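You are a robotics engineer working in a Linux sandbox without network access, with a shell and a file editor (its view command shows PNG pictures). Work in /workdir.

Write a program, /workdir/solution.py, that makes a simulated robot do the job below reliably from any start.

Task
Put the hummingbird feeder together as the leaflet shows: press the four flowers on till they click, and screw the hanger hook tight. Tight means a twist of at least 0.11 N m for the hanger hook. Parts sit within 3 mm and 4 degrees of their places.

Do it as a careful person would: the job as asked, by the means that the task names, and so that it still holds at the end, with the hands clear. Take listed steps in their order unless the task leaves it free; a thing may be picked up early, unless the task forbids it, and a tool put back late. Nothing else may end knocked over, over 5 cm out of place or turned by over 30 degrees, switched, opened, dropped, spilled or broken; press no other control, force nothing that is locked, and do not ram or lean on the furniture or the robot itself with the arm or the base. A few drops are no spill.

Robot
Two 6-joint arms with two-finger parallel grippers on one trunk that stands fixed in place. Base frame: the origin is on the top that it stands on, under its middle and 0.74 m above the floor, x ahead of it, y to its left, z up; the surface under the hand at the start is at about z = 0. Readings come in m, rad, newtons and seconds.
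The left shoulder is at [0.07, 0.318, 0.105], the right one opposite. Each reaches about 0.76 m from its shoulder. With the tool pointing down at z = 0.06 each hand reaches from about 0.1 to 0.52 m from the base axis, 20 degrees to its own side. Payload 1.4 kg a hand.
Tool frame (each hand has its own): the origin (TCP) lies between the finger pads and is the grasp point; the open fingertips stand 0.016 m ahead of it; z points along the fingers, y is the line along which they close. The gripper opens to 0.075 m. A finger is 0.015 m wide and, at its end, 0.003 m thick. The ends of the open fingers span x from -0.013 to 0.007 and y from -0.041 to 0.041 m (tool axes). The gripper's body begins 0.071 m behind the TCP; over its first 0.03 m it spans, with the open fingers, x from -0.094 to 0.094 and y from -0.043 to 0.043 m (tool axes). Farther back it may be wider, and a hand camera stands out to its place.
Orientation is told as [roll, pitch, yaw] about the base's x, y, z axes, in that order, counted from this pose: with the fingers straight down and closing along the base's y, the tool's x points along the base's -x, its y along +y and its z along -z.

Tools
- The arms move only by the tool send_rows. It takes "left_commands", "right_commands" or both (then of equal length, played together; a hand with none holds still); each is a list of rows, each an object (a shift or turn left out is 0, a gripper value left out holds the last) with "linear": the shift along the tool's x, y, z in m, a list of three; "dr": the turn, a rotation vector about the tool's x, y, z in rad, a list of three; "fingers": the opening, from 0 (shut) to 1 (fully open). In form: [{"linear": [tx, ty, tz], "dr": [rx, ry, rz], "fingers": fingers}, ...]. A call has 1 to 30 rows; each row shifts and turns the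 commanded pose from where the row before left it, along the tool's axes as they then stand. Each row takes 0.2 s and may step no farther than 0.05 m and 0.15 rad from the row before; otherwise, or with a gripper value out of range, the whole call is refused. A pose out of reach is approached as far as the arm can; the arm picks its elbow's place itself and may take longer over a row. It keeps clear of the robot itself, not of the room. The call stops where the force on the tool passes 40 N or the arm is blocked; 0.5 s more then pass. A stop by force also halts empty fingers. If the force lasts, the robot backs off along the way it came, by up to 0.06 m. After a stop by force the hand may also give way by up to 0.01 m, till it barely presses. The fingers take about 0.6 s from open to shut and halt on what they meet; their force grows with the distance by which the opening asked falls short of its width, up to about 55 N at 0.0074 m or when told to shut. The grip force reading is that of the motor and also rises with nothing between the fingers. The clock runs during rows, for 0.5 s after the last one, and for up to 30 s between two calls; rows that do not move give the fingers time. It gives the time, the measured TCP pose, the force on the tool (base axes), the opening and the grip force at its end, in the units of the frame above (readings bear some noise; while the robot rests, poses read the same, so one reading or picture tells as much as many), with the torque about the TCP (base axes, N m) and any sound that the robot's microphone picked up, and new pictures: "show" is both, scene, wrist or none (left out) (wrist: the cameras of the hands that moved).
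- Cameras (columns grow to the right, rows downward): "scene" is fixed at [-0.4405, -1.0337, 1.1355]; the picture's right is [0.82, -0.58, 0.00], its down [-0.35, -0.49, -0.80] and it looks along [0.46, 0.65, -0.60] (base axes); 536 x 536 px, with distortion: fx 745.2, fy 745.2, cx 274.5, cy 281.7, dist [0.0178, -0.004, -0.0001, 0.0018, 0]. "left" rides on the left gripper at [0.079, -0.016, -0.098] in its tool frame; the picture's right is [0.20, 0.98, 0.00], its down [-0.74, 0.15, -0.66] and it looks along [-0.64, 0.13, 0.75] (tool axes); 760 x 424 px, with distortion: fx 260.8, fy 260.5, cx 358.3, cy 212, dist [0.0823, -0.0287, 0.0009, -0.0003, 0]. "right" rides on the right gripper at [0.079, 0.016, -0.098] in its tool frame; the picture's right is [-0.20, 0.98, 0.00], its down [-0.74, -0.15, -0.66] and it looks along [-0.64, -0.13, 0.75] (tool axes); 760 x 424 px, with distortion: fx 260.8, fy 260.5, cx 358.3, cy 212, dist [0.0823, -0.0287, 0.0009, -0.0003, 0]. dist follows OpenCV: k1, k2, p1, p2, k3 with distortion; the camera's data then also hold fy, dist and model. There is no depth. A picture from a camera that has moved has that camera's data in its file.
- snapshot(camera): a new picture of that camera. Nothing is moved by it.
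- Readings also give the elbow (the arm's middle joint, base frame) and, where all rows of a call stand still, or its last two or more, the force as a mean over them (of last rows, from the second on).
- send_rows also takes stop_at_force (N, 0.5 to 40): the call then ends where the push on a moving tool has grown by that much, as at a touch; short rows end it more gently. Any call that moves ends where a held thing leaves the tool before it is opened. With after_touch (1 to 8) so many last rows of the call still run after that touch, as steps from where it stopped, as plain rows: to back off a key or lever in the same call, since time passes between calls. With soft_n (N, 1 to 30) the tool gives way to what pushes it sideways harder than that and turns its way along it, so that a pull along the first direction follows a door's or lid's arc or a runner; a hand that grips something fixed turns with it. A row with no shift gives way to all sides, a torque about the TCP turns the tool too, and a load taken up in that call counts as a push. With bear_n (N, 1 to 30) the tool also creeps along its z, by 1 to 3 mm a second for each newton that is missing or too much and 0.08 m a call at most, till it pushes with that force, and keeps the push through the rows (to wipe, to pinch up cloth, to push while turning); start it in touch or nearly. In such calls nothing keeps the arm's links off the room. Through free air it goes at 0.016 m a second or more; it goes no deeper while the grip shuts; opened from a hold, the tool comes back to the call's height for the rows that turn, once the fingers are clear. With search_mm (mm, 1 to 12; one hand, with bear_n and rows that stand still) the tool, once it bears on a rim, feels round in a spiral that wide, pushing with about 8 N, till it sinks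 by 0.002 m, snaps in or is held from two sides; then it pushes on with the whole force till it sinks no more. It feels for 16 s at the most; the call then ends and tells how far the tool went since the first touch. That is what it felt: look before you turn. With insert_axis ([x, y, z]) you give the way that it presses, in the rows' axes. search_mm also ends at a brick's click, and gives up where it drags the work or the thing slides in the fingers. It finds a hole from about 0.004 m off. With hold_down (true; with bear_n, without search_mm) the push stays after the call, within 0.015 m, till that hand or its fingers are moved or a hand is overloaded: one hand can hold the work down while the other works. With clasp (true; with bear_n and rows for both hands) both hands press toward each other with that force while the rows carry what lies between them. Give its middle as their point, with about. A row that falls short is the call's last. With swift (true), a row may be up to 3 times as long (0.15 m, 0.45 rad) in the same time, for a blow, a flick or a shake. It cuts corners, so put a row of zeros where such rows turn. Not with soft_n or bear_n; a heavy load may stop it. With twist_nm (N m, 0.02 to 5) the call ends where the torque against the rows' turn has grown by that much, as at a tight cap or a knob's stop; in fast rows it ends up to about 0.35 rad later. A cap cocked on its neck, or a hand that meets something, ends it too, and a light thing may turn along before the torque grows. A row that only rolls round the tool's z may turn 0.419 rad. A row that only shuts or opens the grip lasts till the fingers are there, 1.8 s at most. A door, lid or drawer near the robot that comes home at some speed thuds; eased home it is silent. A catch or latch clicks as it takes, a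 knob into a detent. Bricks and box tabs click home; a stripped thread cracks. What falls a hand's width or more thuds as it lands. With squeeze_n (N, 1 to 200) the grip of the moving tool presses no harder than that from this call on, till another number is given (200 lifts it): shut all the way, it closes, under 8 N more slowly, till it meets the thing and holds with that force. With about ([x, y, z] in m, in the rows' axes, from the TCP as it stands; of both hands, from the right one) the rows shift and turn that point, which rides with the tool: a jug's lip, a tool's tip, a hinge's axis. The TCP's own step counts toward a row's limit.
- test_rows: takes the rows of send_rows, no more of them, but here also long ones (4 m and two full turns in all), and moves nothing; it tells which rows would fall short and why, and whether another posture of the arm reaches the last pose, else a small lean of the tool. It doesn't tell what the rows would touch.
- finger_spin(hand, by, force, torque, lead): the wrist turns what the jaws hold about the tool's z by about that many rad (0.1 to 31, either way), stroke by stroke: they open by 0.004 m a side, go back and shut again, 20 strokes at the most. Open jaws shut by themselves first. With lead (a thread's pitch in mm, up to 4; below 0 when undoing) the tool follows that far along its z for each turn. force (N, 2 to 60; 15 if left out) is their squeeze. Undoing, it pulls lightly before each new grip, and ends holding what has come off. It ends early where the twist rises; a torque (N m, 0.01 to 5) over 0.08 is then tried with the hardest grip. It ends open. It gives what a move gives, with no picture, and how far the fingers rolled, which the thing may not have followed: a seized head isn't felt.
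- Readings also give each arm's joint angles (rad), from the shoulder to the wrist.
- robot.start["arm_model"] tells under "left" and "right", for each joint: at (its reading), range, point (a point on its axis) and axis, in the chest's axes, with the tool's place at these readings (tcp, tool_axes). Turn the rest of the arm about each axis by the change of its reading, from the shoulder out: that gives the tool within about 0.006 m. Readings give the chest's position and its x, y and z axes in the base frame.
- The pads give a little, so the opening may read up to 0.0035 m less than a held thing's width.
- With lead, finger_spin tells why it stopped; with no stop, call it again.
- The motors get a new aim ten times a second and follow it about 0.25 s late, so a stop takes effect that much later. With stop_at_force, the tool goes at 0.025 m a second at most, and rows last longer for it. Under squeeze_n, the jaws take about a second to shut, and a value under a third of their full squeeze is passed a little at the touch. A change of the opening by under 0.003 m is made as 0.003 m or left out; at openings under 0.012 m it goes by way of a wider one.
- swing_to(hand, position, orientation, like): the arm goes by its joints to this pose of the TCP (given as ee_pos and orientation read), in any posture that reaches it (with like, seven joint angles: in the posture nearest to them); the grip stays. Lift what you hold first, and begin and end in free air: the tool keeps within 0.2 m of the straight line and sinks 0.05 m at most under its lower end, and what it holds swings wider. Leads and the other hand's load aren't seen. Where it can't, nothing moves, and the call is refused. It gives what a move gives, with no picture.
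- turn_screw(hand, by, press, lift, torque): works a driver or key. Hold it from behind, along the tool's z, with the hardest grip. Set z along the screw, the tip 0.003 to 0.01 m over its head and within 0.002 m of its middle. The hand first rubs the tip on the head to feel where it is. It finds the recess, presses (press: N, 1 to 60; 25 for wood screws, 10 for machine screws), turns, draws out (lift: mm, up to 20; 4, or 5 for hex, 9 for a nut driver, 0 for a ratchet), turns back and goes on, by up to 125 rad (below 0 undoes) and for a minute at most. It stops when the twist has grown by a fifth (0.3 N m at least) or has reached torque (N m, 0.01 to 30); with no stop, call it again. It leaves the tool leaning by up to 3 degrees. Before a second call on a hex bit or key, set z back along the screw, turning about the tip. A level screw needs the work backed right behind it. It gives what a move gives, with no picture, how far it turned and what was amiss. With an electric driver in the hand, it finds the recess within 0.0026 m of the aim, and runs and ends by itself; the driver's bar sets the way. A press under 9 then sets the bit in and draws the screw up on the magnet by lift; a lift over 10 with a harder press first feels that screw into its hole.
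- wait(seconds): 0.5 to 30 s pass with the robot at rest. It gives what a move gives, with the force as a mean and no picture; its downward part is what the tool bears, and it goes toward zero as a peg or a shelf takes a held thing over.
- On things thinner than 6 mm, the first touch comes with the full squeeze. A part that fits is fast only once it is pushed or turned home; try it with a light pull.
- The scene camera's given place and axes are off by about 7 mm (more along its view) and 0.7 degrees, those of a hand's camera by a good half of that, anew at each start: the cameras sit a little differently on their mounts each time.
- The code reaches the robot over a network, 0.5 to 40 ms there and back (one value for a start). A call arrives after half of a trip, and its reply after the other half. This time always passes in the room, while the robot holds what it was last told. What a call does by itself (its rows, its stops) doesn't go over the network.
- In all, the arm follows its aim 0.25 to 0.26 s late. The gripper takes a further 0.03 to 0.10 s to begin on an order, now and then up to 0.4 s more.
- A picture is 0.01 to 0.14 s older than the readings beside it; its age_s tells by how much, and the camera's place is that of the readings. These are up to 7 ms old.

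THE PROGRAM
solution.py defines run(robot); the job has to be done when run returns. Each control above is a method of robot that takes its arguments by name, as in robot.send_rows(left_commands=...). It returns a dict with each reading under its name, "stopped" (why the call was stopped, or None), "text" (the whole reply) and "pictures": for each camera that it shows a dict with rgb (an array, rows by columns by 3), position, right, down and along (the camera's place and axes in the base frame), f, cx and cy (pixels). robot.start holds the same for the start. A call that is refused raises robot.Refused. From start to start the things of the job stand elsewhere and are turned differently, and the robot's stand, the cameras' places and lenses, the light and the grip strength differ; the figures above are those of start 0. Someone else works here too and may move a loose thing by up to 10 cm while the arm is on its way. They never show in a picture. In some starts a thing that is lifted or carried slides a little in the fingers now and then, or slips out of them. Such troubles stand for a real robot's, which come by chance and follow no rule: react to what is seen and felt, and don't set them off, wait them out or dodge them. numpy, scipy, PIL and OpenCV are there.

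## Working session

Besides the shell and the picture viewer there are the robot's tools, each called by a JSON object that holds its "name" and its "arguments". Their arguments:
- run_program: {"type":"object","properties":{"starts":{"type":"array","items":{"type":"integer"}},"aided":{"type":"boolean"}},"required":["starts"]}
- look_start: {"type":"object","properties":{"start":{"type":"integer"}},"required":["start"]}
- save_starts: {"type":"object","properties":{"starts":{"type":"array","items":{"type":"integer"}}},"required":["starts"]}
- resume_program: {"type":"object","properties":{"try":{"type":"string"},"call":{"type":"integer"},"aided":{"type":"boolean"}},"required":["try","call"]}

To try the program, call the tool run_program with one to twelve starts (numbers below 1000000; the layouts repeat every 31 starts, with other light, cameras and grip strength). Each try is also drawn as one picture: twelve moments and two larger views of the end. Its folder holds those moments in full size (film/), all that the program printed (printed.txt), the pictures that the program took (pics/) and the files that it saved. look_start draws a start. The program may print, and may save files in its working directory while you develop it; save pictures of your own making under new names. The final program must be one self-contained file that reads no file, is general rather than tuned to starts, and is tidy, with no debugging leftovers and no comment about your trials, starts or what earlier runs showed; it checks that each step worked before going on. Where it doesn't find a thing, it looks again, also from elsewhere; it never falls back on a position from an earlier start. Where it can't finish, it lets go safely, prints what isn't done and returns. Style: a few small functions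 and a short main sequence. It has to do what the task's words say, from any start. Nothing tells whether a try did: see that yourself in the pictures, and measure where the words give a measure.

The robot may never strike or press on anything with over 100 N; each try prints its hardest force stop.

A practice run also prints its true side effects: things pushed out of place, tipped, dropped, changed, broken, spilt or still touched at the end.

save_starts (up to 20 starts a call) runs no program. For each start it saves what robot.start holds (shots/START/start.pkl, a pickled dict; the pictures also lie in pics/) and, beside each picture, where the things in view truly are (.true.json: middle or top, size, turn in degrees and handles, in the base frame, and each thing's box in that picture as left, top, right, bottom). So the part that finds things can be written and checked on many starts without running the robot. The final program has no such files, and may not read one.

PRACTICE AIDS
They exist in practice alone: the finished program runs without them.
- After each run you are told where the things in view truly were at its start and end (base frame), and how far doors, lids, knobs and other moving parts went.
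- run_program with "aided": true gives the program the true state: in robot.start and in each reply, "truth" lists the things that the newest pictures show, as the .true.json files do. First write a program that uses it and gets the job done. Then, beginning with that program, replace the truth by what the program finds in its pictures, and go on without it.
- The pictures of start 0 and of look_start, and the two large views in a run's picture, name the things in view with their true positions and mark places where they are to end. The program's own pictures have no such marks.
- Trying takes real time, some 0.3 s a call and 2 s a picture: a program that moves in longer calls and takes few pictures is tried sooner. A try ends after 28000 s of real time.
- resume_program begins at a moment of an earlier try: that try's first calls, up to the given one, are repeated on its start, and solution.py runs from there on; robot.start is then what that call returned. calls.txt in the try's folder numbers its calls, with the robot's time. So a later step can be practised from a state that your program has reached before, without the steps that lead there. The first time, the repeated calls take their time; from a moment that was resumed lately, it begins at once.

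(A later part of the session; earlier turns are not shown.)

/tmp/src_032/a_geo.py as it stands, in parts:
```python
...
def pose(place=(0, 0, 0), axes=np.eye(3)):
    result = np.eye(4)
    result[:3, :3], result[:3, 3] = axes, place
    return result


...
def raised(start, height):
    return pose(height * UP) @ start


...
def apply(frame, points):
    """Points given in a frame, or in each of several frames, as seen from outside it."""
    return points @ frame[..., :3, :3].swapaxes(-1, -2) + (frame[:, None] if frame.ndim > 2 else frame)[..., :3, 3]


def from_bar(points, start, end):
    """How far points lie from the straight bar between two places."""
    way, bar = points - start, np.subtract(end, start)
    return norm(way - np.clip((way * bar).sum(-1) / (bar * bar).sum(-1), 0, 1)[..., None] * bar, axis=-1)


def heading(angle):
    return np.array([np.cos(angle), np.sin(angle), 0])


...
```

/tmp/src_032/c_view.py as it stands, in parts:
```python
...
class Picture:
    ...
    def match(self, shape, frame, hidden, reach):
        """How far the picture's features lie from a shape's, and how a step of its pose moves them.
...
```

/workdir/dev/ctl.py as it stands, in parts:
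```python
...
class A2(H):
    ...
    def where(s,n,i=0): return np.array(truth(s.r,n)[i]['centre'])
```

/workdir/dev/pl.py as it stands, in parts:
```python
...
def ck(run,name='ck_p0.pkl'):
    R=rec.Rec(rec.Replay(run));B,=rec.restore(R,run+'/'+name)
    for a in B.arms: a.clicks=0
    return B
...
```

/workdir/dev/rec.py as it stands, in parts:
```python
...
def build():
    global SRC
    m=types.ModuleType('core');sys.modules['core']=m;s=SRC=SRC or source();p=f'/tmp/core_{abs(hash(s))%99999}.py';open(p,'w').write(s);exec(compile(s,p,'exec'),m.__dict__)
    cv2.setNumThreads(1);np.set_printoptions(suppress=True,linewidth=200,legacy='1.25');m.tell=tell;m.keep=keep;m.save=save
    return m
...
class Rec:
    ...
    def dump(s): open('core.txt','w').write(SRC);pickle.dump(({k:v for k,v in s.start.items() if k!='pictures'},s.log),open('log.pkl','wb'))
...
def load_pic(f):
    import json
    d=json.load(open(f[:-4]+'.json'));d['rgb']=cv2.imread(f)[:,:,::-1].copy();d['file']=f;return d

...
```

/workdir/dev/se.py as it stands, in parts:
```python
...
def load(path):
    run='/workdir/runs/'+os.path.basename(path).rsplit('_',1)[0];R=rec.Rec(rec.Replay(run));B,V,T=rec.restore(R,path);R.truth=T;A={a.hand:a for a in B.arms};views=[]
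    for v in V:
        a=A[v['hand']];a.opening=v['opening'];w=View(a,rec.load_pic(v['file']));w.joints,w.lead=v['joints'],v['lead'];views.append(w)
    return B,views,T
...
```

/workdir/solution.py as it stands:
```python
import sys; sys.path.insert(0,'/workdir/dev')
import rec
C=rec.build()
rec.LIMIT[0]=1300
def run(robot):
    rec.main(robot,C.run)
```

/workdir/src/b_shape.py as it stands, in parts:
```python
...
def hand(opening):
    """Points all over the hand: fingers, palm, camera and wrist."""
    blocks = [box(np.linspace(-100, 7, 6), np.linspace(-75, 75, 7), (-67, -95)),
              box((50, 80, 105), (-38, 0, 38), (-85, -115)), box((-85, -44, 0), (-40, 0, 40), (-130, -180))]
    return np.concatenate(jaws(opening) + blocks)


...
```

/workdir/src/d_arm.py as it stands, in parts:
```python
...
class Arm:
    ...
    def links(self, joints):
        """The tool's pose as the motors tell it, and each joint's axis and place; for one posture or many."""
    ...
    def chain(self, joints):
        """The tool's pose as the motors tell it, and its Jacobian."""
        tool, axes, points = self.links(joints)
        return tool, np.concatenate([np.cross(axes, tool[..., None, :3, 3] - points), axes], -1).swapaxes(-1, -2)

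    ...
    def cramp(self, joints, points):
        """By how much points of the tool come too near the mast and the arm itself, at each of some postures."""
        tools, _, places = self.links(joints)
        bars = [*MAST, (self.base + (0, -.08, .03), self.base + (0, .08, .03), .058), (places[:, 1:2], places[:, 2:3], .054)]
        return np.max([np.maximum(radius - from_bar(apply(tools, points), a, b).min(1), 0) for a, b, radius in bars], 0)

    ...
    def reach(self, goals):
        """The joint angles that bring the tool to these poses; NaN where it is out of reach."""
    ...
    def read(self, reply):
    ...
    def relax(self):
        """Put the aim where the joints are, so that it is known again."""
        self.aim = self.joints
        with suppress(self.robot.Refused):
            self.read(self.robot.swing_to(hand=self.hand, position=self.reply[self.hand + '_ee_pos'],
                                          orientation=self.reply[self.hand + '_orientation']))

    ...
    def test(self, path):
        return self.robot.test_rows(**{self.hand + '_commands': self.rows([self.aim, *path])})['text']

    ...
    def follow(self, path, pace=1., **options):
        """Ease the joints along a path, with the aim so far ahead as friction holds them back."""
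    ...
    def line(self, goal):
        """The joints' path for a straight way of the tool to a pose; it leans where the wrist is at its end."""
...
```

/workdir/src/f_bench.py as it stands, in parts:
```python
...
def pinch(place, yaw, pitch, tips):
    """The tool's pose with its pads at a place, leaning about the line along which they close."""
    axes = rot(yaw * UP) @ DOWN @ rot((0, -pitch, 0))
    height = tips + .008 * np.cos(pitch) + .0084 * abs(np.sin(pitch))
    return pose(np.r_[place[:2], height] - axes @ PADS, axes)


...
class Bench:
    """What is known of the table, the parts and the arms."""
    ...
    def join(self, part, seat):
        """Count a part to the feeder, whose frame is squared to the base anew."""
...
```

View /workdir/runs/035_start79/film.png

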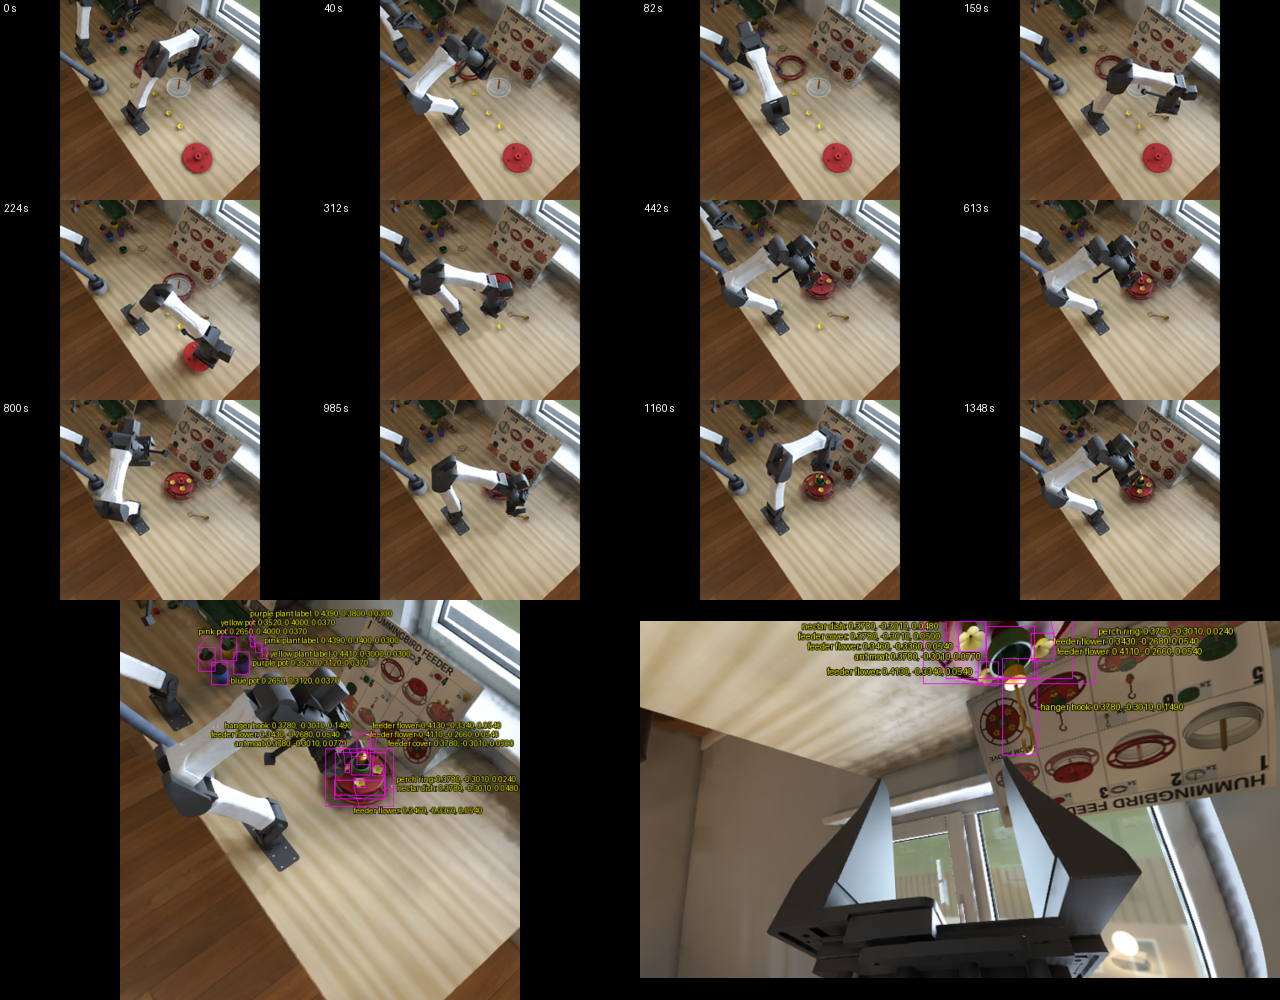

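```bash
cd /workdir; cp -r src /tmp/src_035; cat > dev/driver_oracle.py <<'P'
import sys; sys.path.insert(0,'/workdir/dev')
import rec,pickle,time
C=rec.build()
from core import *
def run(robot):
    B=Bench(robot);L,R=B.arms;rng=np.random.default_rng(int(abs(R.joints.sum())*1e6)%100000);out=[]
    for a in B.arms:
        a.relax();a.follow([np.r_[a.joints[0],REST[1:]]]);a.follow([REST]);a.relax()
    t0=time.time()
    for phase,(away,count) in enumerate(((-.3,420),(-1.1,160))):
        R.follow([np.r_[away,REST[1:]]]);R.relax();n=0
        while n<count and time.time()-t0<700:
            kind=rng.choice(3,p=(.5,.25,.25)) if phase==0 else 1
            if kind==2: place=rng.uniform(.07,.2)*heading(rng.uniform(-1.7,1.7));a=B.arms[rng.integers(2)]
            else: place=R.base+rng.uniform(.08,.15)*heading(rng.uniform(-1.2 if kind==0 else -.2,1.5));a=(R,L)[kind]
            tools=np.array([pinch(place,rng.uniform(-np.pi,np.pi),rng.uniform(-.8,.9),.004+rng.choice([0,rng.uniform(0,.08)]))@pose(axes=rot((rng.choice([0,0,rng.uniform(-.4,.4)]),0,0))) for _ in range(12)])
            J=a.reach(tools);J=J[np.isfinite(J[:,0])]
            if not len(J): continue
            j=J[0];n+=1
            try: t=a.test(np.linspace(a.aim,j,8)[1:])
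            except robot.Refused as e: t='refused '+str(e)
            out.append((a.hand,j,away,t))
    pickle.dump(({k:v for k,v in robot.start.items() if k not in('pictures',)},out),open('oracle.pkl','wb'));print(len(out),round(time.time()-t0))
P
cp dev/driver_oracle.py solution.py
```

```text
(no output)
```

{"name": "run_program", "arguments": {"starts": [17,25,29,0,1,2,3,4], "aided": true}}

```text
start 17: the program ran to its end; ended at 41 s after 592 calls; force stops 0; side effects: none; picture: runs/036_start17/film.png
truly, at the start (base frame, m): nectar dish middle [0.38, -0.289, 0.048], turned 32.0 degrees; perch ring middle [0.34, -0.058, 0.006], turned -93.0 degrees; feeder cover middle [0.191, -0.664, 0.015], turned -152.0 degrees; ant moat middle [0.28, 0.172, 0.013], turned -107.0 degrees; feeder flower middle [0.242, -0.238, 0.008], turned 143.0 degrees; feeder flower middle [0.135, -0.261, 0.008], turned 60.0 degrees; feeder flower middle [0.227, -0.488, 0.008], turned -66.0 degrees; feeder flower middle [0.227, -0.388, 0.008], turned 174.0 degrees; hanger hook middle [0.211, -0.12, 0.009], turned -109.0 degrees; yellow plant label middle [0.441, 0.3, 0.03], turned -90.0 degrees; purple pot middle [0.352, 0.312, 0.037], turned -90.0 degrees; pink plant label middle [0.439, 0.34, 0.03], turned -90.0 degrees; purple plant label middle [0.439, 0.38, 0.03], turned -90.0 degrees; label stand middle [0.44, 0.36, 0.011], turned -90.0 degrees; yellow pot middle [0.352, 0.4, 0.037], turned -90.0 degrees; blue plant label middle [0.439, 0.42, 0.03], turned -90.0 degrees
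truly, at the end (base frame, m): nectar dish middle [0.38, -0.289, 0.048], turned 32.0 degrees; perch ring middle [0.34, -0.058, 0.006], turned -93.0 degrees; feeder cover middle [0.191, -0.664, 0.015], turned -152.0 degrees; feeder flower middle [0.242, -0.238, 0.008], turned 143.0 degrees; feeder flower middle [0.227, -0.488, 0.008], turned -66.0 degrees; feeder flower middle [0.227, -0.388, 0.008], turned 174.0 degrees; blue pot middle [0.265, 0.312, 0.037], turned -90.0 degrees; pink pot middle [0.265, 0.4, 0.037], turned -90.0 degrees; purple pot middle [0.352, 0.312, 0.037], turned -90.0 degrees; yellow pot middle [0.352, 0.4, 0.037], turned -90.0 degrees; pink plant label middle [0.439, 0.34, 0.03], turned -90.0 degrees; purple plant label middle [0.439, 0.38, 0.03], turned -90.0 degrees; yellow plant label middle [0.441, 0.3, 0.03], turned -90.0 degrees; blue plant label middle [0.439, 0.42, 0.03], turned -90.0 degrees; label stand middle [0.44, 0.36, 0.011], turned -90.0 degrees; hook block middle [0.395, 0.115, 0.01], turned -90.0 degrees
580 176

start 25: the program ran to its end; ended at 24 s after 592 calls; force stops 0; side effects: none; picture: runs/036_start25/film.png
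truly, at the start (base frame, m): nectar dish middle [0.363, 0.215, 0.048], turned -81.0 degrees; perch ring middle [0.227, 0.45, 0.006], turned 1.0 degrees; feeder cover middle [0.468, 0.005, 0.015], turned -76.0 degrees; ant moat middle [0.56, 0.614, 0.013], turned -74.0 degrees; feeder flower middle [0.136, 0.09, 0.008], turned 0.0 degrees; feeder flower middle [0.205, 0.232, 0.008], turned 95.0 degrees; feeder flower middle [0.307, -0.05, 0.008], turned 140.0 degrees; feeder flower middle [0.132, -0.024, 0.008], turned 14.0 degrees; hanger hook middle [0.219, 0.606, 0.011], turned 90.0 degrees; feeder leaflet middle [0.584, 0.33, 0.133], turned -91.0 degrees; hook block middle [0.395, 0.615, 0.01], turned -90.0 degrees
truly, at the end (base frame, m): nectar dish middle [0.363, 0.215, 0.048], turned -81.0 degrees; perch ring middle [0.227, 0.45, 0.006], turned 1.0 degrees; feeder cover middle [0.468, 0.005, 0.015], turned -76.0 degrees; ant moat middle [0.56, 0.614, 0.013], turned -74.0 degrees; feeder flower middle [0.136, 0.09, 0.008], turned 0.0 degrees; feeder flower middle [0.205, 0.232, 0.008], turned 95.0 degrees; feeder flower middle [0.307, -0.05, 0.008], turned 140.0 degrees; feeder flower middle [0.132, -0.024, 0.008], turned 14.0 degrees; hanger hook middle [0.219, 0.606, 0.011], turned 90.0 degrees; feeder leaflet middle [0.584, 0.33, 0.133], turned -91.0 degrees; hook block middle [0.395, 0.615, 0.01], turned -90.0 degrees
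580 164

start 29: the program ran to its end; ended at 26 s after 592 calls; force stops 0; side effects: none; picture: runs/036_start29/film.png
truly, at the start (base frame, m): nectar dish middle [0.307, -0.22, 0.048], turned 62.0 degrees; perch ring middle [0.308, 0.002, 0.006], turned -87.0 degrees; feeder cover middle [0.411, -0.469, 0.015], turned 3.0 degrees; ant moat middle [0.065, -0.089, 0.013], turned -171.0 degrees; feeder flower middle [0.148, -0.248, 0.008], turned -89.0 degrees; feeder flower middle [0.174, -0.451, 0.008], turned 106.0 degrees; feeder flower middle [0.103, -0.536, 0.008], turned 165.0 degrees; feeder flower middle [0.294, -0.484, 0.008], turned 34.0 degrees; hanger hook middle [0.367, 0.19, 0.011], turned -42.0 degrees; yellow plant label middle [0.391, 0.35, 0.03], turned -90.0 degrees; pink plant label middle [0.389, 0.39, 0.03], turned -90.0 degrees; purple pot middle [0.302, 0.362, 0.037], turned -90.0 degrees; hook block middle [0.416, 0.186, 0.01], turned -102.0 degrees; purple plant label middle [0.389, 0.43, 0.03], turned -90.0 degrees; label stand middle [0.39, 0.41, 0.011], turned -90.0 degrees; blue plant label middle [0.389, 0.47, 0.03], turned -90.0 degrees
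truly, at the end (base frame, m): nectar dish middle [0.307, -0.22, 0.048], turned 62.0 degrees; perch ring middle [0.308, 0.002, 0.006], turned -87.0 degrees; feeder cover middle [0.411, -0.469, 0.015], turned 3.0 degrees; ant moat middle [0.065, -0.089, 0.013], turned -171.0 degrees; feeder flower middle [0.148, -0.248, 0.008], turned -89.0 degrees; feeder flower middle [0.174, -0.451, 0.008], turned 106.0 degrees; feeder flower middle [0.103, -0.536, 0.008], turned 165.0 degrees; feeder flower middle [0.294, -0.484, 0.008], turned 34.0 degrees; hanger hook middle [0.367, 0.19, 0.011], turned -42.0 degrees; blue pot middle [0.215, 0.362, 0.037], turned -90.0 degrees; purple pot middle [0.302, 0.362, 0.037], turned -90.0 degrees; yellow pot middle [0.302, 0.45, 0.037], turned -90.0 degrees; yellow plant label middle [0.391, 0.35, 0.03], turned -90.0 degrees; pink plant label middle [0.389, 0.39, 0.03], turned -90.0 degrees; purple plant label middle [0.389, 0.43, 0.03], turned -90.0 degrees; blue plant label middle [0.389, 0.47, 0.03], turned -90.0 degrees
580 161

start 0: the program ran to its end; ended at 35 s after 592 calls; force stops 0; side effects: none; picture: runs/036_start0/film.png
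truly, at the start (base frame, m): nectar dish middle [0.377, 0.218, 0.048], turned 145.0 degrees; perch ring middle [0.338, 0.47, 0.006], turned -88.0 degrees; feeder cover middle [0.48, -0.08, 0.015], turned 178.0 degrees; ant moat middle [0.181, 0.349, 0.013], turned 2.0 degrees; feeder flower middle [0.213, 0.255, 0.008], turned -163.0 degrees; feeder flower middle [0.177, 0.188, 0.008], turned -66.0 degrees; feeder flower middle [0.193, -0.134, 0.008], turned -8.0 degrees; feeder flower middle [0.368, 0.082, 0.008], turned -72.0 degrees; hanger hook middle [0.359, 0.55, 0.019], turned 76.0 degrees; blue pot middle [0.265, 0.812, 0.037], turned -90.0 degrees; hook block middle [0.395, 0.615, 0.01], turned -90.0 degrees; purple pot middle [0.352, 0.812, 0.037], turned -90.0 degrees; pink pot middle [0.265, 0.9, 0.037], turned -90.0 degrees; yellow plant label middle [0.441, 0.8, 0.03], turned -90.0 degrees; yellow pot middle [0.352, 0.9, 0.037], turned -90.0 degrees; pink plant label middle [0.439, 0.84, 0.03], turned -90.0 degrees
truly, at the end (base frame, m): nectar dish middle [0.377, 0.218, 0.048], turned 145.0 degrees; perch ring middle [0.338, 0.47, 0.006], turned -88.0 degrees; feeder cover middle [0.48, -0.08, 0.015], turned 178.0 degrees; ant moat middle [0.181, 0.349, 0.013], turned 2.0 degrees; feeder flower middle [0.193, -0.134, 0.008], turned -8.0 degrees; feeder flower middle [0.368, 0.082, 0.008], turned -72.0 degrees; hanger hook middle [0.359, 0.55, 0.019], turned 76.0 degrees; hook block middle [0.395, 0.615, 0.01], turned -90.0 degrees; feeder leaflet middle [0.61, 0.303, 0.133], turned -90.0 degrees
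580 170

start 1: the program ran to its end; ended at 42 s after 592 calls; force stops 0; side effects: none; picture: runs/036_start1/film.png
truly, at the start (base frame, m): nectar dish middle [0.197, -0.005, 0.048], turned -108.0 degrees; perch ring middle [0.371, 0.234, 0.006], turned -89.0 degrees; feeder cover middle [0.465, -0.269, 0.015], turned 109.0 degrees; ant moat middle [0.209, 0.234, 0.013], turned -78.0 degrees; feeder flower middle [0.224, -0.136, 0.008], turned 11.0 degrees; feeder flower middle [0.276, -0.308, 0.008], turned 105.0 degrees; feeder flower middle [0.33, -0.02, 0.008], turned 179.0 degrees; feeder flower middle [0.446, -0.069, 0.008], turned 11.0 degrees; hanger hook middle [0.222, 0.371, 0.011], turned -17.0 degrees; hook block middle [0.395, 0.415, 0.01], turned -90.0 degrees; feeder leaflet middle [0.594, 0.099, 0.133], turned -88.0 degrees; yellow plant label middle [0.441, 0.6, 0.03], turned -90.0 degrees; purple pot middle [0.352, 0.612, 0.037], turned -90.0 degrees; blue pot middle [0.265, 0.612, 0.037], turned -90.0 degrees; pink plant label middle [0.439, 0.64, 0.03], turned -90.0 degrees; label stand middle [0.44, 0.66, 0.011], turned -90.0 degrees
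truly, at the end (base frame, m): nectar dish middle [0.197, -0.005, 0.048], turned -108.0 degrees; perch ring middle [0.371, 0.234, 0.006], turned -89.0 degrees; feeder cover middle [0.465, -0.269, 0.015], turned 109.0 degrees; ant moat middle [0.209, 0.234, 0.013], turned -78.0 degrees; feeder flower middle [0.33, -0.02, 0.008], turned 179.0 degrees; feeder flower middle [0.446, -0.069, 0.008], turned 11.0 degrees; hanger hook middle [0.222, 0.371, 0.011], turned -17.0 degrees; hook block middle [0.395, 0.415, 0.01], turned -90.0 degrees; blue pot middle [0.265, 0.612, 0.037], turned -90.0 degrees; purple pot middle [0.352, 0.612, 0.037], turned -90.0 degrees; yellow plant label middle [0.441, 0.6, 0.03], turned -90.0 degrees; pink plant label middle [0.439, 0.64, 0.03], turned -90.0 degrees; pink pot middle [0.265, 0.7, 0.037], turned -90.0 degrees; yellow pot middle [0.352, 0.7, 0.037], turned -90.0 degrees
580 176

start 2: the program ran to its end; ended at 44 s after 592 calls; force stops 0; side effects: none; picture: runs/036_start2/film.png
truly, at the start (base frame, m): nectar dish middle [0.168, 0.067, 0.048], turned -114.0 degrees; perch ring middle [0.303, 0.4, 0.006], turned -87.0 degrees; feeder cover middle [0.475, -0.063, 0.015], turned 7.0 degrees; ant moat middle [0.367, 0.64, 0.013], turned 11.0 degrees; feeder flower middle [0.398, -0.181, 0.008], turned -32.0 degrees; feeder flower middle [0.145, 0.227, 0.008], turned 84.0 degrees; feeder flower middle [0.3, -0.037, 0.008], turned 26.0 degrees; hanger hook middle [0.282, 0.329, 0.014], turned -167.0 degrees; feeder leaflet middle [0.581, 0.257, 0.133], turned -93.0 degrees; hook block middle [0.395, 0.565, 0.01], turned -90.0 degrees
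truly, at the end (base frame, m): nectar dish middle [0.168, 0.067, 0.048], turned -114.0 degrees; perch ring middle [0.303, 0.4, 0.006], turned -87.0 degrees; feeder cover middle [0.475, -0.063, 0.015], turned 7.0 degrees; ant moat middle [0.367, 0.64, 0.013], turned 11.0 degrees; feeder flower middle [0.398, -0.181, 0.008], turned -32.0 degrees; feeder flower middle [0.145, 0.227, 0.008], turned 84.0 degrees; feeder flower middle [0.3, -0.037, 0.008], turned 26.0 degrees; feeder flower middle [0.192, -0.124, 0.008], turned -75.0 degrees; hanger hook middle [0.282, 0.329, 0.014], turned -167.0 degrees; hook block middle [0.395, 0.565, 0.01], turned -90.0 degrees; feeder leaflet middle [0.581, 0.257, 0.133], turned -93.0 degrees
580 176

start 3: the program ran to its end; ended at 43 s after 592 calls; force stops 0; side effects: none; picture: runs/036_start3/film.png
truly, at the start (base frame, m): nectar dish middle [0.375, 0.138, 0.048], turned -131.0 degrees; perch ring middle [0.512, 0.274, 0.006], turned 134.0 degrees; feeder cover middle [0.224, 0.041, 0.015], turned 35.0 degrees; ant moat middle [0.484, 0.507, 0.013], turned -83.0 degrees; feeder flower middle [0.414, 0.013, 0.008], turned -112.0 degrees; feeder flower middle [0.223, 0.319, 0.008], turned 151.0 degrees; feeder flower middle [0.157, 0.201, 0.008], turned 13.0 degrees; feeder flower middle [0.065, -0.068, 0.008], turned -178.0 degrees; hanger hook middle [0.591, 0.384, 0.009], turned 90.0 degrees; hook block middle [0.674, 0.363, 0.01], turned -139.0 degrees; feeder leaflet middle [0.582, -0.003, 0.133], turned -135.0 degrees; blue pot middle [0.691, 0.599, 0.037], turned -135.0 degrees; purple pot middle [0.752, 0.537, 0.037], turned -135.0 degrees; yellow plant label middle [0.806, 0.466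, 0.03], turned -135.0 degrees
truly, at the end (base frame, m): nectar dish middle [0.375, 0.138, 0.048], turned -131.0 degrees; perch ring middle [0.512, 0.274, 0.006], turned 134.0 degrees; feeder cover middle [0.224, 0.041, 0.015], turned 35.0 degrees; ant moat middle [0.484, 0.507, 0.013], turned -83.0 degrees; feeder flower middle [0.414, 0.013, 0.008], turned -112.0 degrees; feeder flower middle [0.157, 0.201, 0.008], turned 13.0 degrees; feeder flower middle [0.065, -0.068, 0.008], turned -178.0 degrees; hanger hook middle [0.591, 0.384, 0.009], turned 90.0 degrees
580 171

start 4: the program ran to its end; ended at 23 s after 592 calls; force stops 0; side effects: none; picture: runs/036_start4/film.png
truly, at the start (base frame, m): nectar dish middle [0.303, -0.23, 0.048], turned 95.0 degrees; perch ring middle [0.306, 0.016, 0.006], turned 176.0 degrees; feeder cover middle [0.366, -0.455, 0.015], turned 51.0 degrees; ant moat middle [-0.009, -0.161, 0.013], turned 14.0 degrees; feeder flower middle [0.22, -0.368, 0.008], turned -153.0 degrees; feeder flower middle [0.11, -0.116, 0.008], turned 95.0 degrees; feeder flower middle [0.265, -0.655, 0.008], turned -78.0 degrees; feeder flower middle [0.144, -0.475, 0.008], turned 130.0 degrees; hanger hook middle [0.129, 0.126, 0.009], turned 172.0 degrees; yellow plant label middle [0.391, 0.35, 0.03], turned -90.0 degrees; pink plant label middle [0.389, 0.39, 0.03], turned -90.0 degrees; purple pot middle [0.302, 0.362, 0.037], turned -90.0 degrees; purple plant label middle [0.389, 0.43, 0.03], turned -90.0 degrees; label stand middle [0.39, 0.41, 0.011], turned -90.0 degrees; hook block middle [0.345, 0.165, 0.01], turned -90.0 degrees; blue plant label middle [0.389, 0.47, 0.03], turned -90.0 degrees
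truly, at the end (base frame, m): nectar dish middle [0.303, -0.23, 0.048], turned 95.0 degrees; perch ring middle [0.306, 0.016, 0.006], turned 176.0 degrees; feeder cover middle [0.366, -0.455, 0.015], turned 51.0 degrees; ant moat middle [-0.009, -0.161, 0.013], turned 14.0 degrees; feeder flower middle [0.22, -0.368, 0.008], turned -153.0 degrees; feeder flower middle [0.265, -0.655, 0.008], turned -78.0 degrees; feeder flower middle [0.144, -0.475, 0.008], turned 130.0 degrees; blue pot middle [0.215, 0.362, 0.037], turned -90.0 degrees; purple pot middle [0.302, 0.362, 0.037], turned -90.0 degrees; pink pot middle [0.215, 0.45, 0.037], turned -90.0 degrees; yellow pot middle [0.302, 0.45, 0.037], turned -90.0 degrees; yellow plant label middle [0.391, 0.35, 0.03], turned -90.0 degrees; pink plant label middle [0.389, 0.39, 0.03], turned -90.0 degrees; purple plant label middle [0.389, 0.43, 0.03], turned -90.0 degrees; blue plant label middle [0.389, 0.47, 0.03], turned -90.0 degrees; label stand middle [0.39, 0.41, 0.011], turned -90.0 degrees
580 160
```

```bash
cd /workdir; cat > dev/or1.py <<'P'
import sys,glob,pickle,re,collections;sys.path.insert(0,'/workdir/dev')
import rec;C=rec.build();from core import *
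class Rb: pass
def data():
    D=[]
    for r in sorted(glob.glob('/workdir/runs/036_*')):
        S,out=pickle.load(open(r+'/oracle.pkl','rb'));S['pictures']={h:rec.load_pic(f'{r}/pics/000_{h}.png') for h in('left','right')}
        rb=Rb();rb.start=S;A={h:Arm(rb,h) for h in('left','right')}
        for h,j,away,t in out:
            m=re.match(r'.*fall short: row ([\d, ]+) \(row \d+: ([^;]*); short by ([\d.]+)',t)
            rows=[int(x) for x in m[1].split(',')] if m else []
            D.append((A[h],j,away,7 in rows,m[2] if m else '',rows,float(m[3]) if m else 0))
    return D
if __name__=='__main__':
    D=data();print(collections.Counter((d[0].hand,d[2],d[3],d[4]) for d in D));print({tuple(d[0].base.round(3)) for d in D})
    pts=hand(.075)
    for key in (('right',-.3),('left',-.3),('left',-1.1)):
        X=[(d[0].cramp(d[1][None],pts)[0],d[3]) for d in D if (d[0].hand,d[2])==key];X=np.array(X)
        print(key,[(round(a,2),int(((X[:,0]>=a)&(X[:,0]<a+.01)).sum()),round(X[(X[:,0]>=a)&(X[:,0]<a+.01),1].mean(),2)) for a in np.arange(0,.06,.01)])
P
python dev/or1.py 2>&1 | tail -8
```

```text
  print(key,[(round(a,2),int(((X[:,0]>=a)&(X[:,0]<a+.01)).sum()),round(X[(X[:,0]>=a)&(X[:,0]<a+.01),1].mean(),2)) for a in np.arange(0,.06,.01)])
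numpy/_core/_methods.py:144: RuntimeWarning: invalid value encountered in scalar divide
  ret = ret.dtype.type(ret / rcount)
Counter({('right', -0.3, True, "the arm would meet the robot's body"): 1456, ('right', -0.3, False, ''): 742, ('left', -1.1, True, 'the arm would meet the other arm'): 556, ('left', -0.3, False, ''): 498, ('left', -1.1, False, ''): 443, ('left', -0.3, True, "the arm would meet the robot's body"): 368, ('left', -0.3, True, 'the arm would meet the other arm'): 286, ('left', -1.1, True, "the arm would meet the robot's body"): 281, ('right', -0.3, True, 'the arm would meet the other arm'): 10})
{(0.06, 0.3, 0.0), (0.06, -0.3, 0.0)}
('right', -0.3) [(0.0, 461, 0.1), (0.01, 297, 0.42), (0.02, 359, 0.75), (0.03, 384, 0.88), (0.04, 524, 0.97), (0.05, 183, 0.98)]
('left', -0.3) [(0.0, 965, 0.53), (0.01, 54, 0.46), (0.02, 67, 0.76), (0.03, 36, 0.92), (0.04, 17, 0.94), (0.05, 12, 1.0)]
('left', -1.1) [(0.0, 1261, 0.65), (0.01, 10, 0.9), (0.02, 6, 1.0), (0.03, 3, 1.0), (0.04, 0, nan), (0.05, 0, nan)]
```

```bash
cd /workdir; cat > dev/or2.py <<'P'
from or1 import *
from scipy.optimize import least_squares
D=data();T=np.array([d[0].chain(d[1])[0] for d in D]);J=np.array([d[1] for d in D]);y=np.array([d[3] for d in D]);side=np.array([d[0].side for d in D]);away=np.array([d[2] for d in D])
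why=np.array([d[4][-5:] for d in D]);short=np.array([d[6] for d in D]);only7=np.array([d[5]==[7] for d in D])
LP=np.array([d[0].links(d[1])[2] for d in D])
pickle.dump((T,J,y,side,away,why,short,only7,LP),open('/tmp/or.pkl','wb'))
import matplotlib
P
cd dev; python or2.py 2>&1 | tail -1; cat > or3.py <<'P'
import pickle,numpy as np,cv2
T,J,y,side,away,why,short,only7,LP=pickle.load(open('/tmp/or.pkl','rb'))
Ti=np.linalg.inv(T)
# where do fixed body points lie in the tool frame, for free samples: the hand cannot be there
def panel(P,sel,ax,title):
    im=np.full((330,330,3),255,np.uint8)
    q=(Ti[:,:3,:3]@P[...,None])[...,0]+Ti[:,:3,3]
    for v in range(-20,21,5):
        cv2.line(im,(165+v*8,0),(165+v*8,330),(220,)*3);cv2.line(im,(0,165+v*8),(330,165+v*8),(220,)*3)
    for p,b in zip(q[sel],y[sel]): cv2.circle(im,(int(165+p[ax[0]]*800),int(165-p[ax[1]]*800)),1,(0,0,255) if b else (0,140,0),-1)
    cv2.putText(im,title,(3,14),0,.45,(0,0,0));return im
near=np.hypot(T[:,0,3]-.06,T[:,1,3]+.3)<.17
rows=[]
for sel,name in ((near&(side<0),'own'),(near&(side>0),'other')):
    rows.append(np.hstack([panel(np.tile([.06,-.3,z],(len(T),1)),sel,(0,1),f'{name} axis z={z}') for z in (.03,.08,.13)]))
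cv2.imwrite('a.png',np.vstack(rows))
P
python or3.py
```

```text
ModuleNotFoundError: No module named 'matplotlib'
```

View /workdir/dev/a.png

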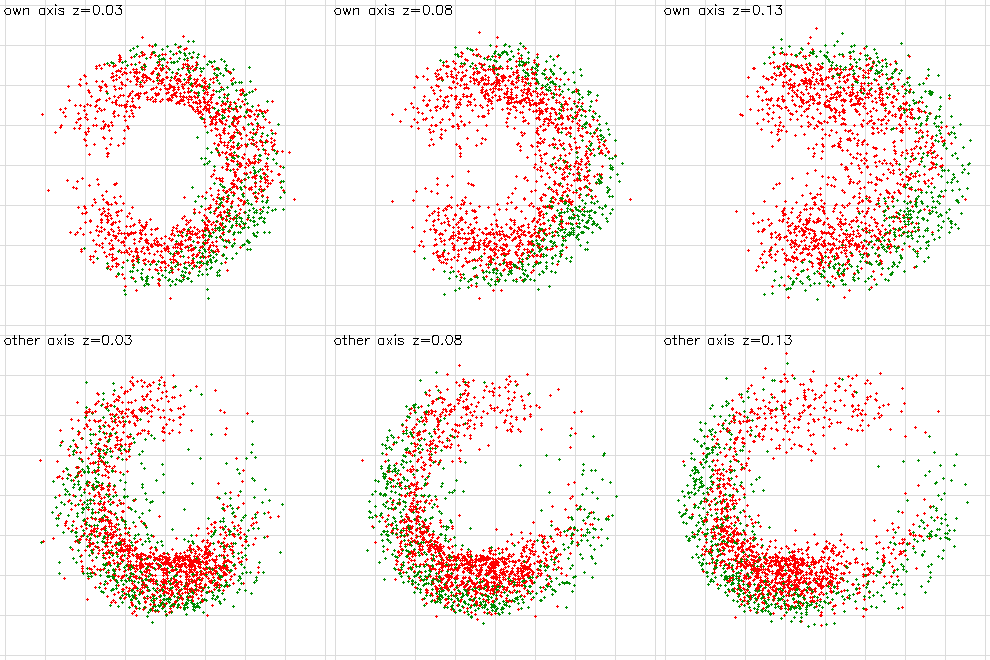

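```bash
cd /workdir/dev; cat > or4.py <<'P'
import pickle,numpy as np,sys
from scipy.optimize import least_squares
np.set_printoptions(suppress=True,precision=1,linewidth=200)
T,J,y,side,away,why,short,only7,LP=pickle.load(open('/tmp/or.pkl','rb'));Ti=np.linalg.inv(T);N=len(T)
P0=dict(# hand boxes: x0,x1,y,z0,z1
 tip=[-13,7,42,-10,16],fin=[-45,7,52,-45,-10],palm=[-94,7,70,-100,-60],cam=[50,100,30,-115,-80],camy=[16],wrist=[-80,-8,36,-180,-100],
 plate=[37,109,20],col=[40,65],l1=[20,105,40,25],up=[35],foot=[55,50],mast=[50,-180,25],m=[0])
keys=list(P0);x0=np.concatenate([P0[k] for k in keys]).astype(float)
def un(x):
    o={};i=0
    for k in keys: o[k]=x[i:i+len(P0[k])];i+=len(P0[k])
    return o
u=np.linspace(0,1,7)
def dist(x,parts=False):
    p=un(x);B=[];R=[];G=[]
    def add(pts,r,g):
        pts=np.broadcast_to(pts,(N,)+np.shape(pts)[-2:]);B.append(pts);R.append(np.full(pts.shape[1],r));G.extend([g]*pts.shape[1])
    b=np.array([60,-300,0.])
    a,c,h=p['plate'];add(b+np.array([(a,c*t,h) for t in np.linspace(-1,1,9)]+[(0,c,h),(0,-c,h)]),0,'plate')
    add(b+np.array([(0,0,z) for z in np.linspace(20,p['col'][1],3)]),p['col'][0],'col')
    j1=np.where(side<0,J[:,0],away);d=np.c_[np.cos(j1),np.sin(j1),0*j1];e=np.c_[-np.sin(j1),np.cos(j1),0*j1]
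    f,z,r,w=p['l1'];add(b+(f*d+[0,0,z])[:,None]+np.linspace(-w,w,3)[:,None]*e[:,None],r,'l1')
    up=-np.sin(.6)*d+[0,0,np.cos(.6)];add(b+(20*d+[0,0,105])[:,None]+np.linspace(30,200,5)[:,None]*up[:,None]+(side<0)[:,None,None]*1e4,p['up'][0],'up')
    add(np.array([(0,0,0),(0,0,p['foot'][1]/2),(0,0,p['foot'][1])]),p['foot'][0],'foot')
    add(np.array([(p['mast'][0]+(p['mast'][1]-p['mast'][0])*t,0,600*t) for t in np.linspace(.05,.6,14)]),p['mast'][2],'mast')
    B=np.concatenate(B,1);R=np.concatenate(R);q=B@Ti[:,:3,:3].swapaxes(1,2)+1000*Ti[:,None,:3,3];out=[]
    for k in ('tip','fin','palm','cam','wrist'):
        a,b_,w,c,d_=p[k];yc=-side*p['camy'][0]*(k=='cam');v=abs(q-np.stack([np.full(N,(a+b_)/2),yc+0.,np.full(N,(c+d_)/2)],1)[:,None])-[(b_-a)/2,w,(d_-c)/2]
        out.append(np.linalg.norm(np.maximum(v,0),axis=2)+np.minimum(v.max(2),0)-R)
    out=np.array(out)-p['m'][0]
    if parts: k=out.transpose(1,0,2).reshape(N,-1).argmin(1);return out.min((0,2)),[(('tip','fin','palm','cam','wrist')[i//len(R)],G[i%len(R)]) for i in k]
    return out.min((0,2))
x=x0
for s in (8,4,2):
    def res(x): m=dist(x)*np.where(y,1,-1)/s;return np.r_[np.sqrt(np.log1p(np.logaddexp(0,m))+1e-9),(x-x0)/40]
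    x=least_squares(res,x,diff_step=None,x_scale=10,jac=lambda x:(lambda r:np.transpose([(res(x+.3*e)-r)/.3 for e in np.eye(len(x))]))(res(x)),max_nfev=14).x
    d,who=dist(x,True);print(s,'wrong',((d<0)!=y).mean().round(3),flush=True)
print({k:v.round().tolist() for k,v in un(x).items()})
import collections;print(collections.Counter((w,int(s),t) for w,a,b,s,t in zip(who,d,y,side,why) if b and -12<a<0).most_common(14))
print(collections.Counter((w,int(s),bool(b)) for w,a,b,s in zip(who,d,y,side) if (a<0)!=b and abs(a)>4).most_common(10))
pickle.dump(x,open('/tmp/orx.pkl','wb'))
P
time python or4.py
```

```text
8 wrong 0.085
4 wrong 0.069
2 wrong 0.068
{'tip': [-10.0, 1.0, 38.0, -23.0, -9.0], 'fin': [-33.0, -2.0, 43.0, -48.0, -35.0], 'palm': [-80.0, -5.0, 51.0, -81.0, -71.0], 'cam': [54.0, 85.0, -4.0, -116.0, -103.0], 'camy': [22.0], 'wrist': [-85.0, -15.0, 35.0, -187.0, -103.0], 'plate': [8.0, 80.0, 48.0], 'col': [25.0, 79.0], 'l1': [12.0, 118.0, 25.0, -0.0], 'up': [11.0], 'foot': [23.0, 33.0], 'mast': [2.0, -201.0, 15.0], 'm': [44.0]}
[((('palm', 'l1'), -1, np.str_(' body')), 88), ((('tip', 'plate'), 1, np.str_(' body')), 72), ((('palm', 'l1'), 1, np.str_('r arm')), 61), ((('tip', 'plate'), -1, np.str_(' body')), 45), ((('cam', 'l1'), -1, np.str_(' body')), 44), ((('fin', 'plate'), 1, np.str_(' body')), 30), ((('fin', 'plate'), -1, np.str_(' body')), 25), ((('tip', 'plate'), 1, np.str_('r arm')), 22), ((('palm', 'up'), 1, np.str_('r arm')), 20), ((('fin', 'l1'), 1, np.str_('r arm')), 20), ((('wrist', 'up'), 1, np.str_('r arm')), 19), ((('fin', 'l1'), -1, np.str_(' body')), 16), ((('tip', 'col'), -1, np.str_(' body')), 14), ((('tip', 'foot'), -1, np.str_(' body')), 12)]
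[((('palm', 'mast'), 1, True), 14), ((('tip', 'foot'), 1, True), 13), ((('palm', 'mast'), -1, True), 11), ((('tip', 'plate'), 1, True), 8), ((('cam', 'l1'), -1, True), 7), ((('tip', 'plate'), 1, False), 7), ((('palm', 'foot'), -1, True), 5), ((('fin', 'l1'), -1, False), 5), ((('tip', 'plate'), -1, True), 5), ((('wrist', 'mast'), -1, True), 5)]
real	1m50.886s
user	1m46.014s
sys	0m7.255s
```

```bash
cd /workdir/dev; cat > or5.py <<'P'
import re,pickle
src=open('or4.py').read().split("x=x0\nfor s")[0];G={};exec(src,G);x=pickle.load(open('/tmp/orx.pkl','rb'))
from pl import *
B=ck('/workdir/runs/035_start79');L,R=B.arms
for a in B.arms: a.errors=0*a.errors
def margin(a,Js,aw=-.3):
    T=a.chain(Js)[0];G.update(T=T,Ti=inv(T),N=len(T),J=Js,side=np.full(len(T),a.side),away=np.full(len(T),aw));return G['dist'](x)
def upper(a,Js):
    t,_,p=a.links(Js);return 1000*from_bar(apply(t,hand(.05)),p[:,1:2],p[:,2:3]).min(1)
for fl in ((.135,-.261),(.134,-.238),(.148,-.248),(.145,-.227)):
  for a,aw in ((R,0),(L,-.3),(L,-1.1),(L,.6)):
    for banks in ([0],[-20,20]):
        P=list(product(range(0,360,10),range(-40,60,10),banks));T=np.array([pinch(np.array(fl),rad(y),rad(p),.004+.004*bool(b))@pose(PADS)@pose(axes=rot((rad(b),0,0)))@pose(-PADS) for y,p,b in P])
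        Js=a.reach(np.array([T,raised(T,.03)]));ok=np.isfinite(Js).all((0,2))&(apply(T,hand(.05))[...,2].min(1)>.001);Js=Js[:,ok];P=np.array(P)[ok]
        m0,m1=margin(a,Js[0],aw),margin(a,Js[1],aw);u=np.minimum(upper(a,Js[0]),upper(a,Js[1]));s=np.minimum(np.minimum(m0,m1),u-30+100*(a is L));k=np.argsort(-s)[:2]
        print(fl,a.hand[0],aw,' | '.join(f'{P[i]} m{m0[i]:.0f},{m1[i]:.0f} u{u[i]:.0f} j{Js[0,i].round(1)}' for i in k))
P
python or5.py | sed -E 's/ +/ /g'
```

```text
(0.135, -0.261) r 0 [ 40 -40 0] m8,8 u27 j[ 0.6 0.3 2.3 1.2 1.6 -0.1] | [ 10 -40 0] m21,21 u27 j[0.3 0.3 2.3 1.2 1.5 0.1]
(0.135, -0.261) r 0 [340 -30 20] m8,8 u43 j[0.3 0.2 2.3 1.2 1.6 0.5] | [350 -20 20] m9,9 u37 j[0.4 0. 2.4 1.2 1.7 0.6]
(0.135, -0.261) l -0.3 [220 40 0] m1,11 u222 j[ 1.3 1. 0.7 1. 0.9 -1. ] | [230 40 0] m-2,7 u240 j[ 1.3 0.9 1. 0.8 1. -0.8]
(0.135, -0.261) l -0.3 [ 20 -30 20] m11,12 u255 j[1.2 0.8 1.2 0.7 1.1 1.8] | [190 40 -20] m8,12 u239 j[ 1.3 0.9 1. 0.9 0.9 -1.4]
(0.135, -0.261) l -1.1 [220 40 0] m4,11 u222 j[ 1.3 1. 0.7 1. 0.9 -1. ] | [230 40 0] m-2,6 u240 j[ 1.3 0.9 1. 0.8 1. -0.8]
(0.135, -0.261) l -1.1 [180 40 -20] m14,17 u208 j[ 1.3 1.1 0.6 1.2 0.8 -1.6] | [190 40 -20] m13,16 u239 j[ 1.3 0.9 1. 0.9 0.9 -1.4]
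(0.135, -0.261) l 0.6 [220 40 0] m-4,7 u222 j[ 1.3 1. 0.7 1. 0.9 -1. ] | [230 40 0] m-8,2 u240 j[ 1.3 0.9 1. 0.8 1. -0.8]
(0.135, -0.261) l 0.6 [ 20 -30 20] m11,12 u255 j[1.2 0.8 1.2 0.7 1.1 1.8] | [ 30 -30 20] m5,7 u272 j[1.3 0.7 1.4 0.5 1.2 2. ]
(0.134, -0.238) r 0 [340 -30 0] m4,4 u36 j[0.1 0. 2.5 1.1 1.3 0.4] | [ 30 -40 0] m16,15 u34 j[0.6 0.3 2.2 1.3 1.5 0.1]
(0.134, -0.238) r 0 [350 -30 20] m18,17 u51 j[0.5 0.2 2.3 1.3 1.6 0.5] | [ 0 -20 20] m19,18 u46 j[0.6 0.1 2.4 1.2 1.7 0.6]
(0.134, -0.238) l -0.3 [210 40 0] m10,16 u215 j[ 1.3 1.1 0.7 1.2 0.9 -1.3] | [220 40 0] m3,10 u237 j[ 1.3 0.9 1. 0.9 0.9 -1. ]
(0.134, -0.238) l -0.3 [ 10 -30 20] m20,20 u239 j[1.2 0.9 1.1 0.8 1. 1.5] | [ 10 -20 20] m19,19 u243 j[1.2 0.8 1.2 0.8 1.2 1.5]
(0.134, -0.238) l -1.1 [210 40 0] m10,16 u215 j[ 1.3 1.1 0.7 1.2 0.9 -1.3] | [220 40 0] m3,10 u237 j[ 1.3 0.9 1. 0.9 0.9 -1. ]
(0.134, -0.238) l -1.1 [180 40 -20] m22,24 u220 j[ 1.3 0.9 0.9 1.1 0.8 -1.7] | [ 10 -30 20] m20,20 u239 j[1.2 0.9 1.1 0.8 1. 1.5]
(0.134, -0.238) l 0.6 [210 40 0] m8,16 u215 j[ 1.3 1.1 0.7 1.2 0.9 -1.3] | [220 40 0] m3,10 u237 j[ 1.3 0.9 1. 0.9 0.9 -1. ]
(0.134, -0.238) l 0.6 [ 10 -30 20] m20,20 u239 j[1.2 0.9 1.1 0.8 1. 1.5] | [ 10 -20 20] m15,18 u243 j[1.2 0.8 1.2 0.8 1.2 1.5]
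(0.148, -0.248) r 0 [330 -30 0] m9,9 u41 j[-0. 0. 2.4 1.1 1.3 0.4] | [ 20 -40 0] m33,33 u38 j[0.4 0.3 2.2 1.3 1.5 0.1]
(0.148, -0.248) r 0 [340 -30 20] m23,21 u55 j[0.3 0.2 2.3 1.3 1.6 0.6] | [350 -20 20] m24,22 u49 j[0.5 0.1 2.3 1.2 1.7 0.6]
(0.148, -0.248) l -0.3 [ 40 -30 0] m18,22 u234 j[1.2 1. 1. 1. 1.1 1.9] | [220 40 0] m16,22 u228 j[ 1.3 1. 0.8 1. 0.9 -1.1]
(0.148, -0.248) l -0.3 [190 40 -20] m24,29 u238 j[ 1.3 0.9 1. 0.9 0.9 -1.4] | [ 20 -30 20] m24,25 u254 j[1.2 0.8 1.3 0.6 1.1 1.7]
(0.148, -0.248) l -1.1 [ 40 -30 0] m18,22 u234 j[1.2 1. 1. 1. 1.1 1.9] | [220 40 0] m16,22 u228 j[ 1.3 1. 0.8 1. 0.9 -1.1]
(0.148, -0.248) l -1.1 [180 40 -20] m29,33 u213 j[ 1.3 1. 0.7 1.2 0.8 -1.7] | [190 40 -20] m27,29 u238 j[ 1.3 0.9 1. 0.9 0.9 -1.4]
(0.148, -0.248) l 0.6 [ 40 -30 0] m18,22 u234 j[1.2 1. 1. 1. 1.1 1.9] | [220 40 0] m14,22 u228 j[ 1.3 1. 0.8 1. 0.9 -1.1]
(0.148, -0.248) l 0.6 [ 20 -30 20] m24,25 u254 j[1.2 0.8 1.3 0.6 1.1 1.7] | [190 40 -20] m21,27 u238 j[ 1.3 0.9 1. 0.9 0.9 -1.4]
(0.145, -0.227) r 0 [340 -30 0] m18,18 u48 j[0.2 0.1 2.4 1.1 1.3 0.4] | [340 -20 0] m16,15 u51 j[ 0.2 -0.1 2.5 1.1 1.4 0.5]
(0.145, -0.227) r 0 [350 -30 20] m32,29 u60 j[0.5 0.3 2.2 1.3 1.6 0.6] | [350 -20 20] m28,26 u67 j[0.5 0.1 2.3 1.2 1.6 0.7]
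(0.145, -0.227) l -0.3 [ 30 -40 0] m29,32 u228 j[1.1 1. 0.9 1.1 0.9 1.7] | [210 40 0] m24,29 u222 j[ 1.3 1. 0.8 1.2 0.9 -1.3]
(0.145, -0.227) l -0.3 [ 10 -30 20] m33,34 u238 j[1.2 0.9 1.2 0.8 1. 1.5] | [ 10 -20 20] m32,33 u242 j[1.2 0.8 1.2 0.8 1.2 1.5]
(0.145, -0.227) l -1.1 [ 30 -40 0] m29,32 u228 j[1.1 1. 0.9 1.1 0.9 1.7] | [210 40 0] m24,29 u222 j[ 1.3 1. 0.8 1.2 0.9 -1.3]
(0.145, -0.227) l -1.1 [180 40 -20] m35,38 u219 j[ 1.2 0.9 1. 1.1 0.8 -1.7] | [ 10 -30 20] m33,34 u238 j[1.2 0.9 1.2 0.8 1. 1.5]
(0.145, -0.227) l 0.6 [ 30 -40 0] m29,32 u228 j[1.1 1. 0.9 1.1 0.9 1.7] | [210 40 0] m23,29 u222 j[ 1.3 1. 0.8 1.2 0.9 -1.3]
(0.145, -0.227) l 0.6 [ 10 -30 20] m33,34 u238 j[1.2 0.9 1.2 0.8 1. 1.5] | [190 40 -20] m28,32 u241 j[ 1.3 0.8 1.2 0.8 0.9 -1.5]
```

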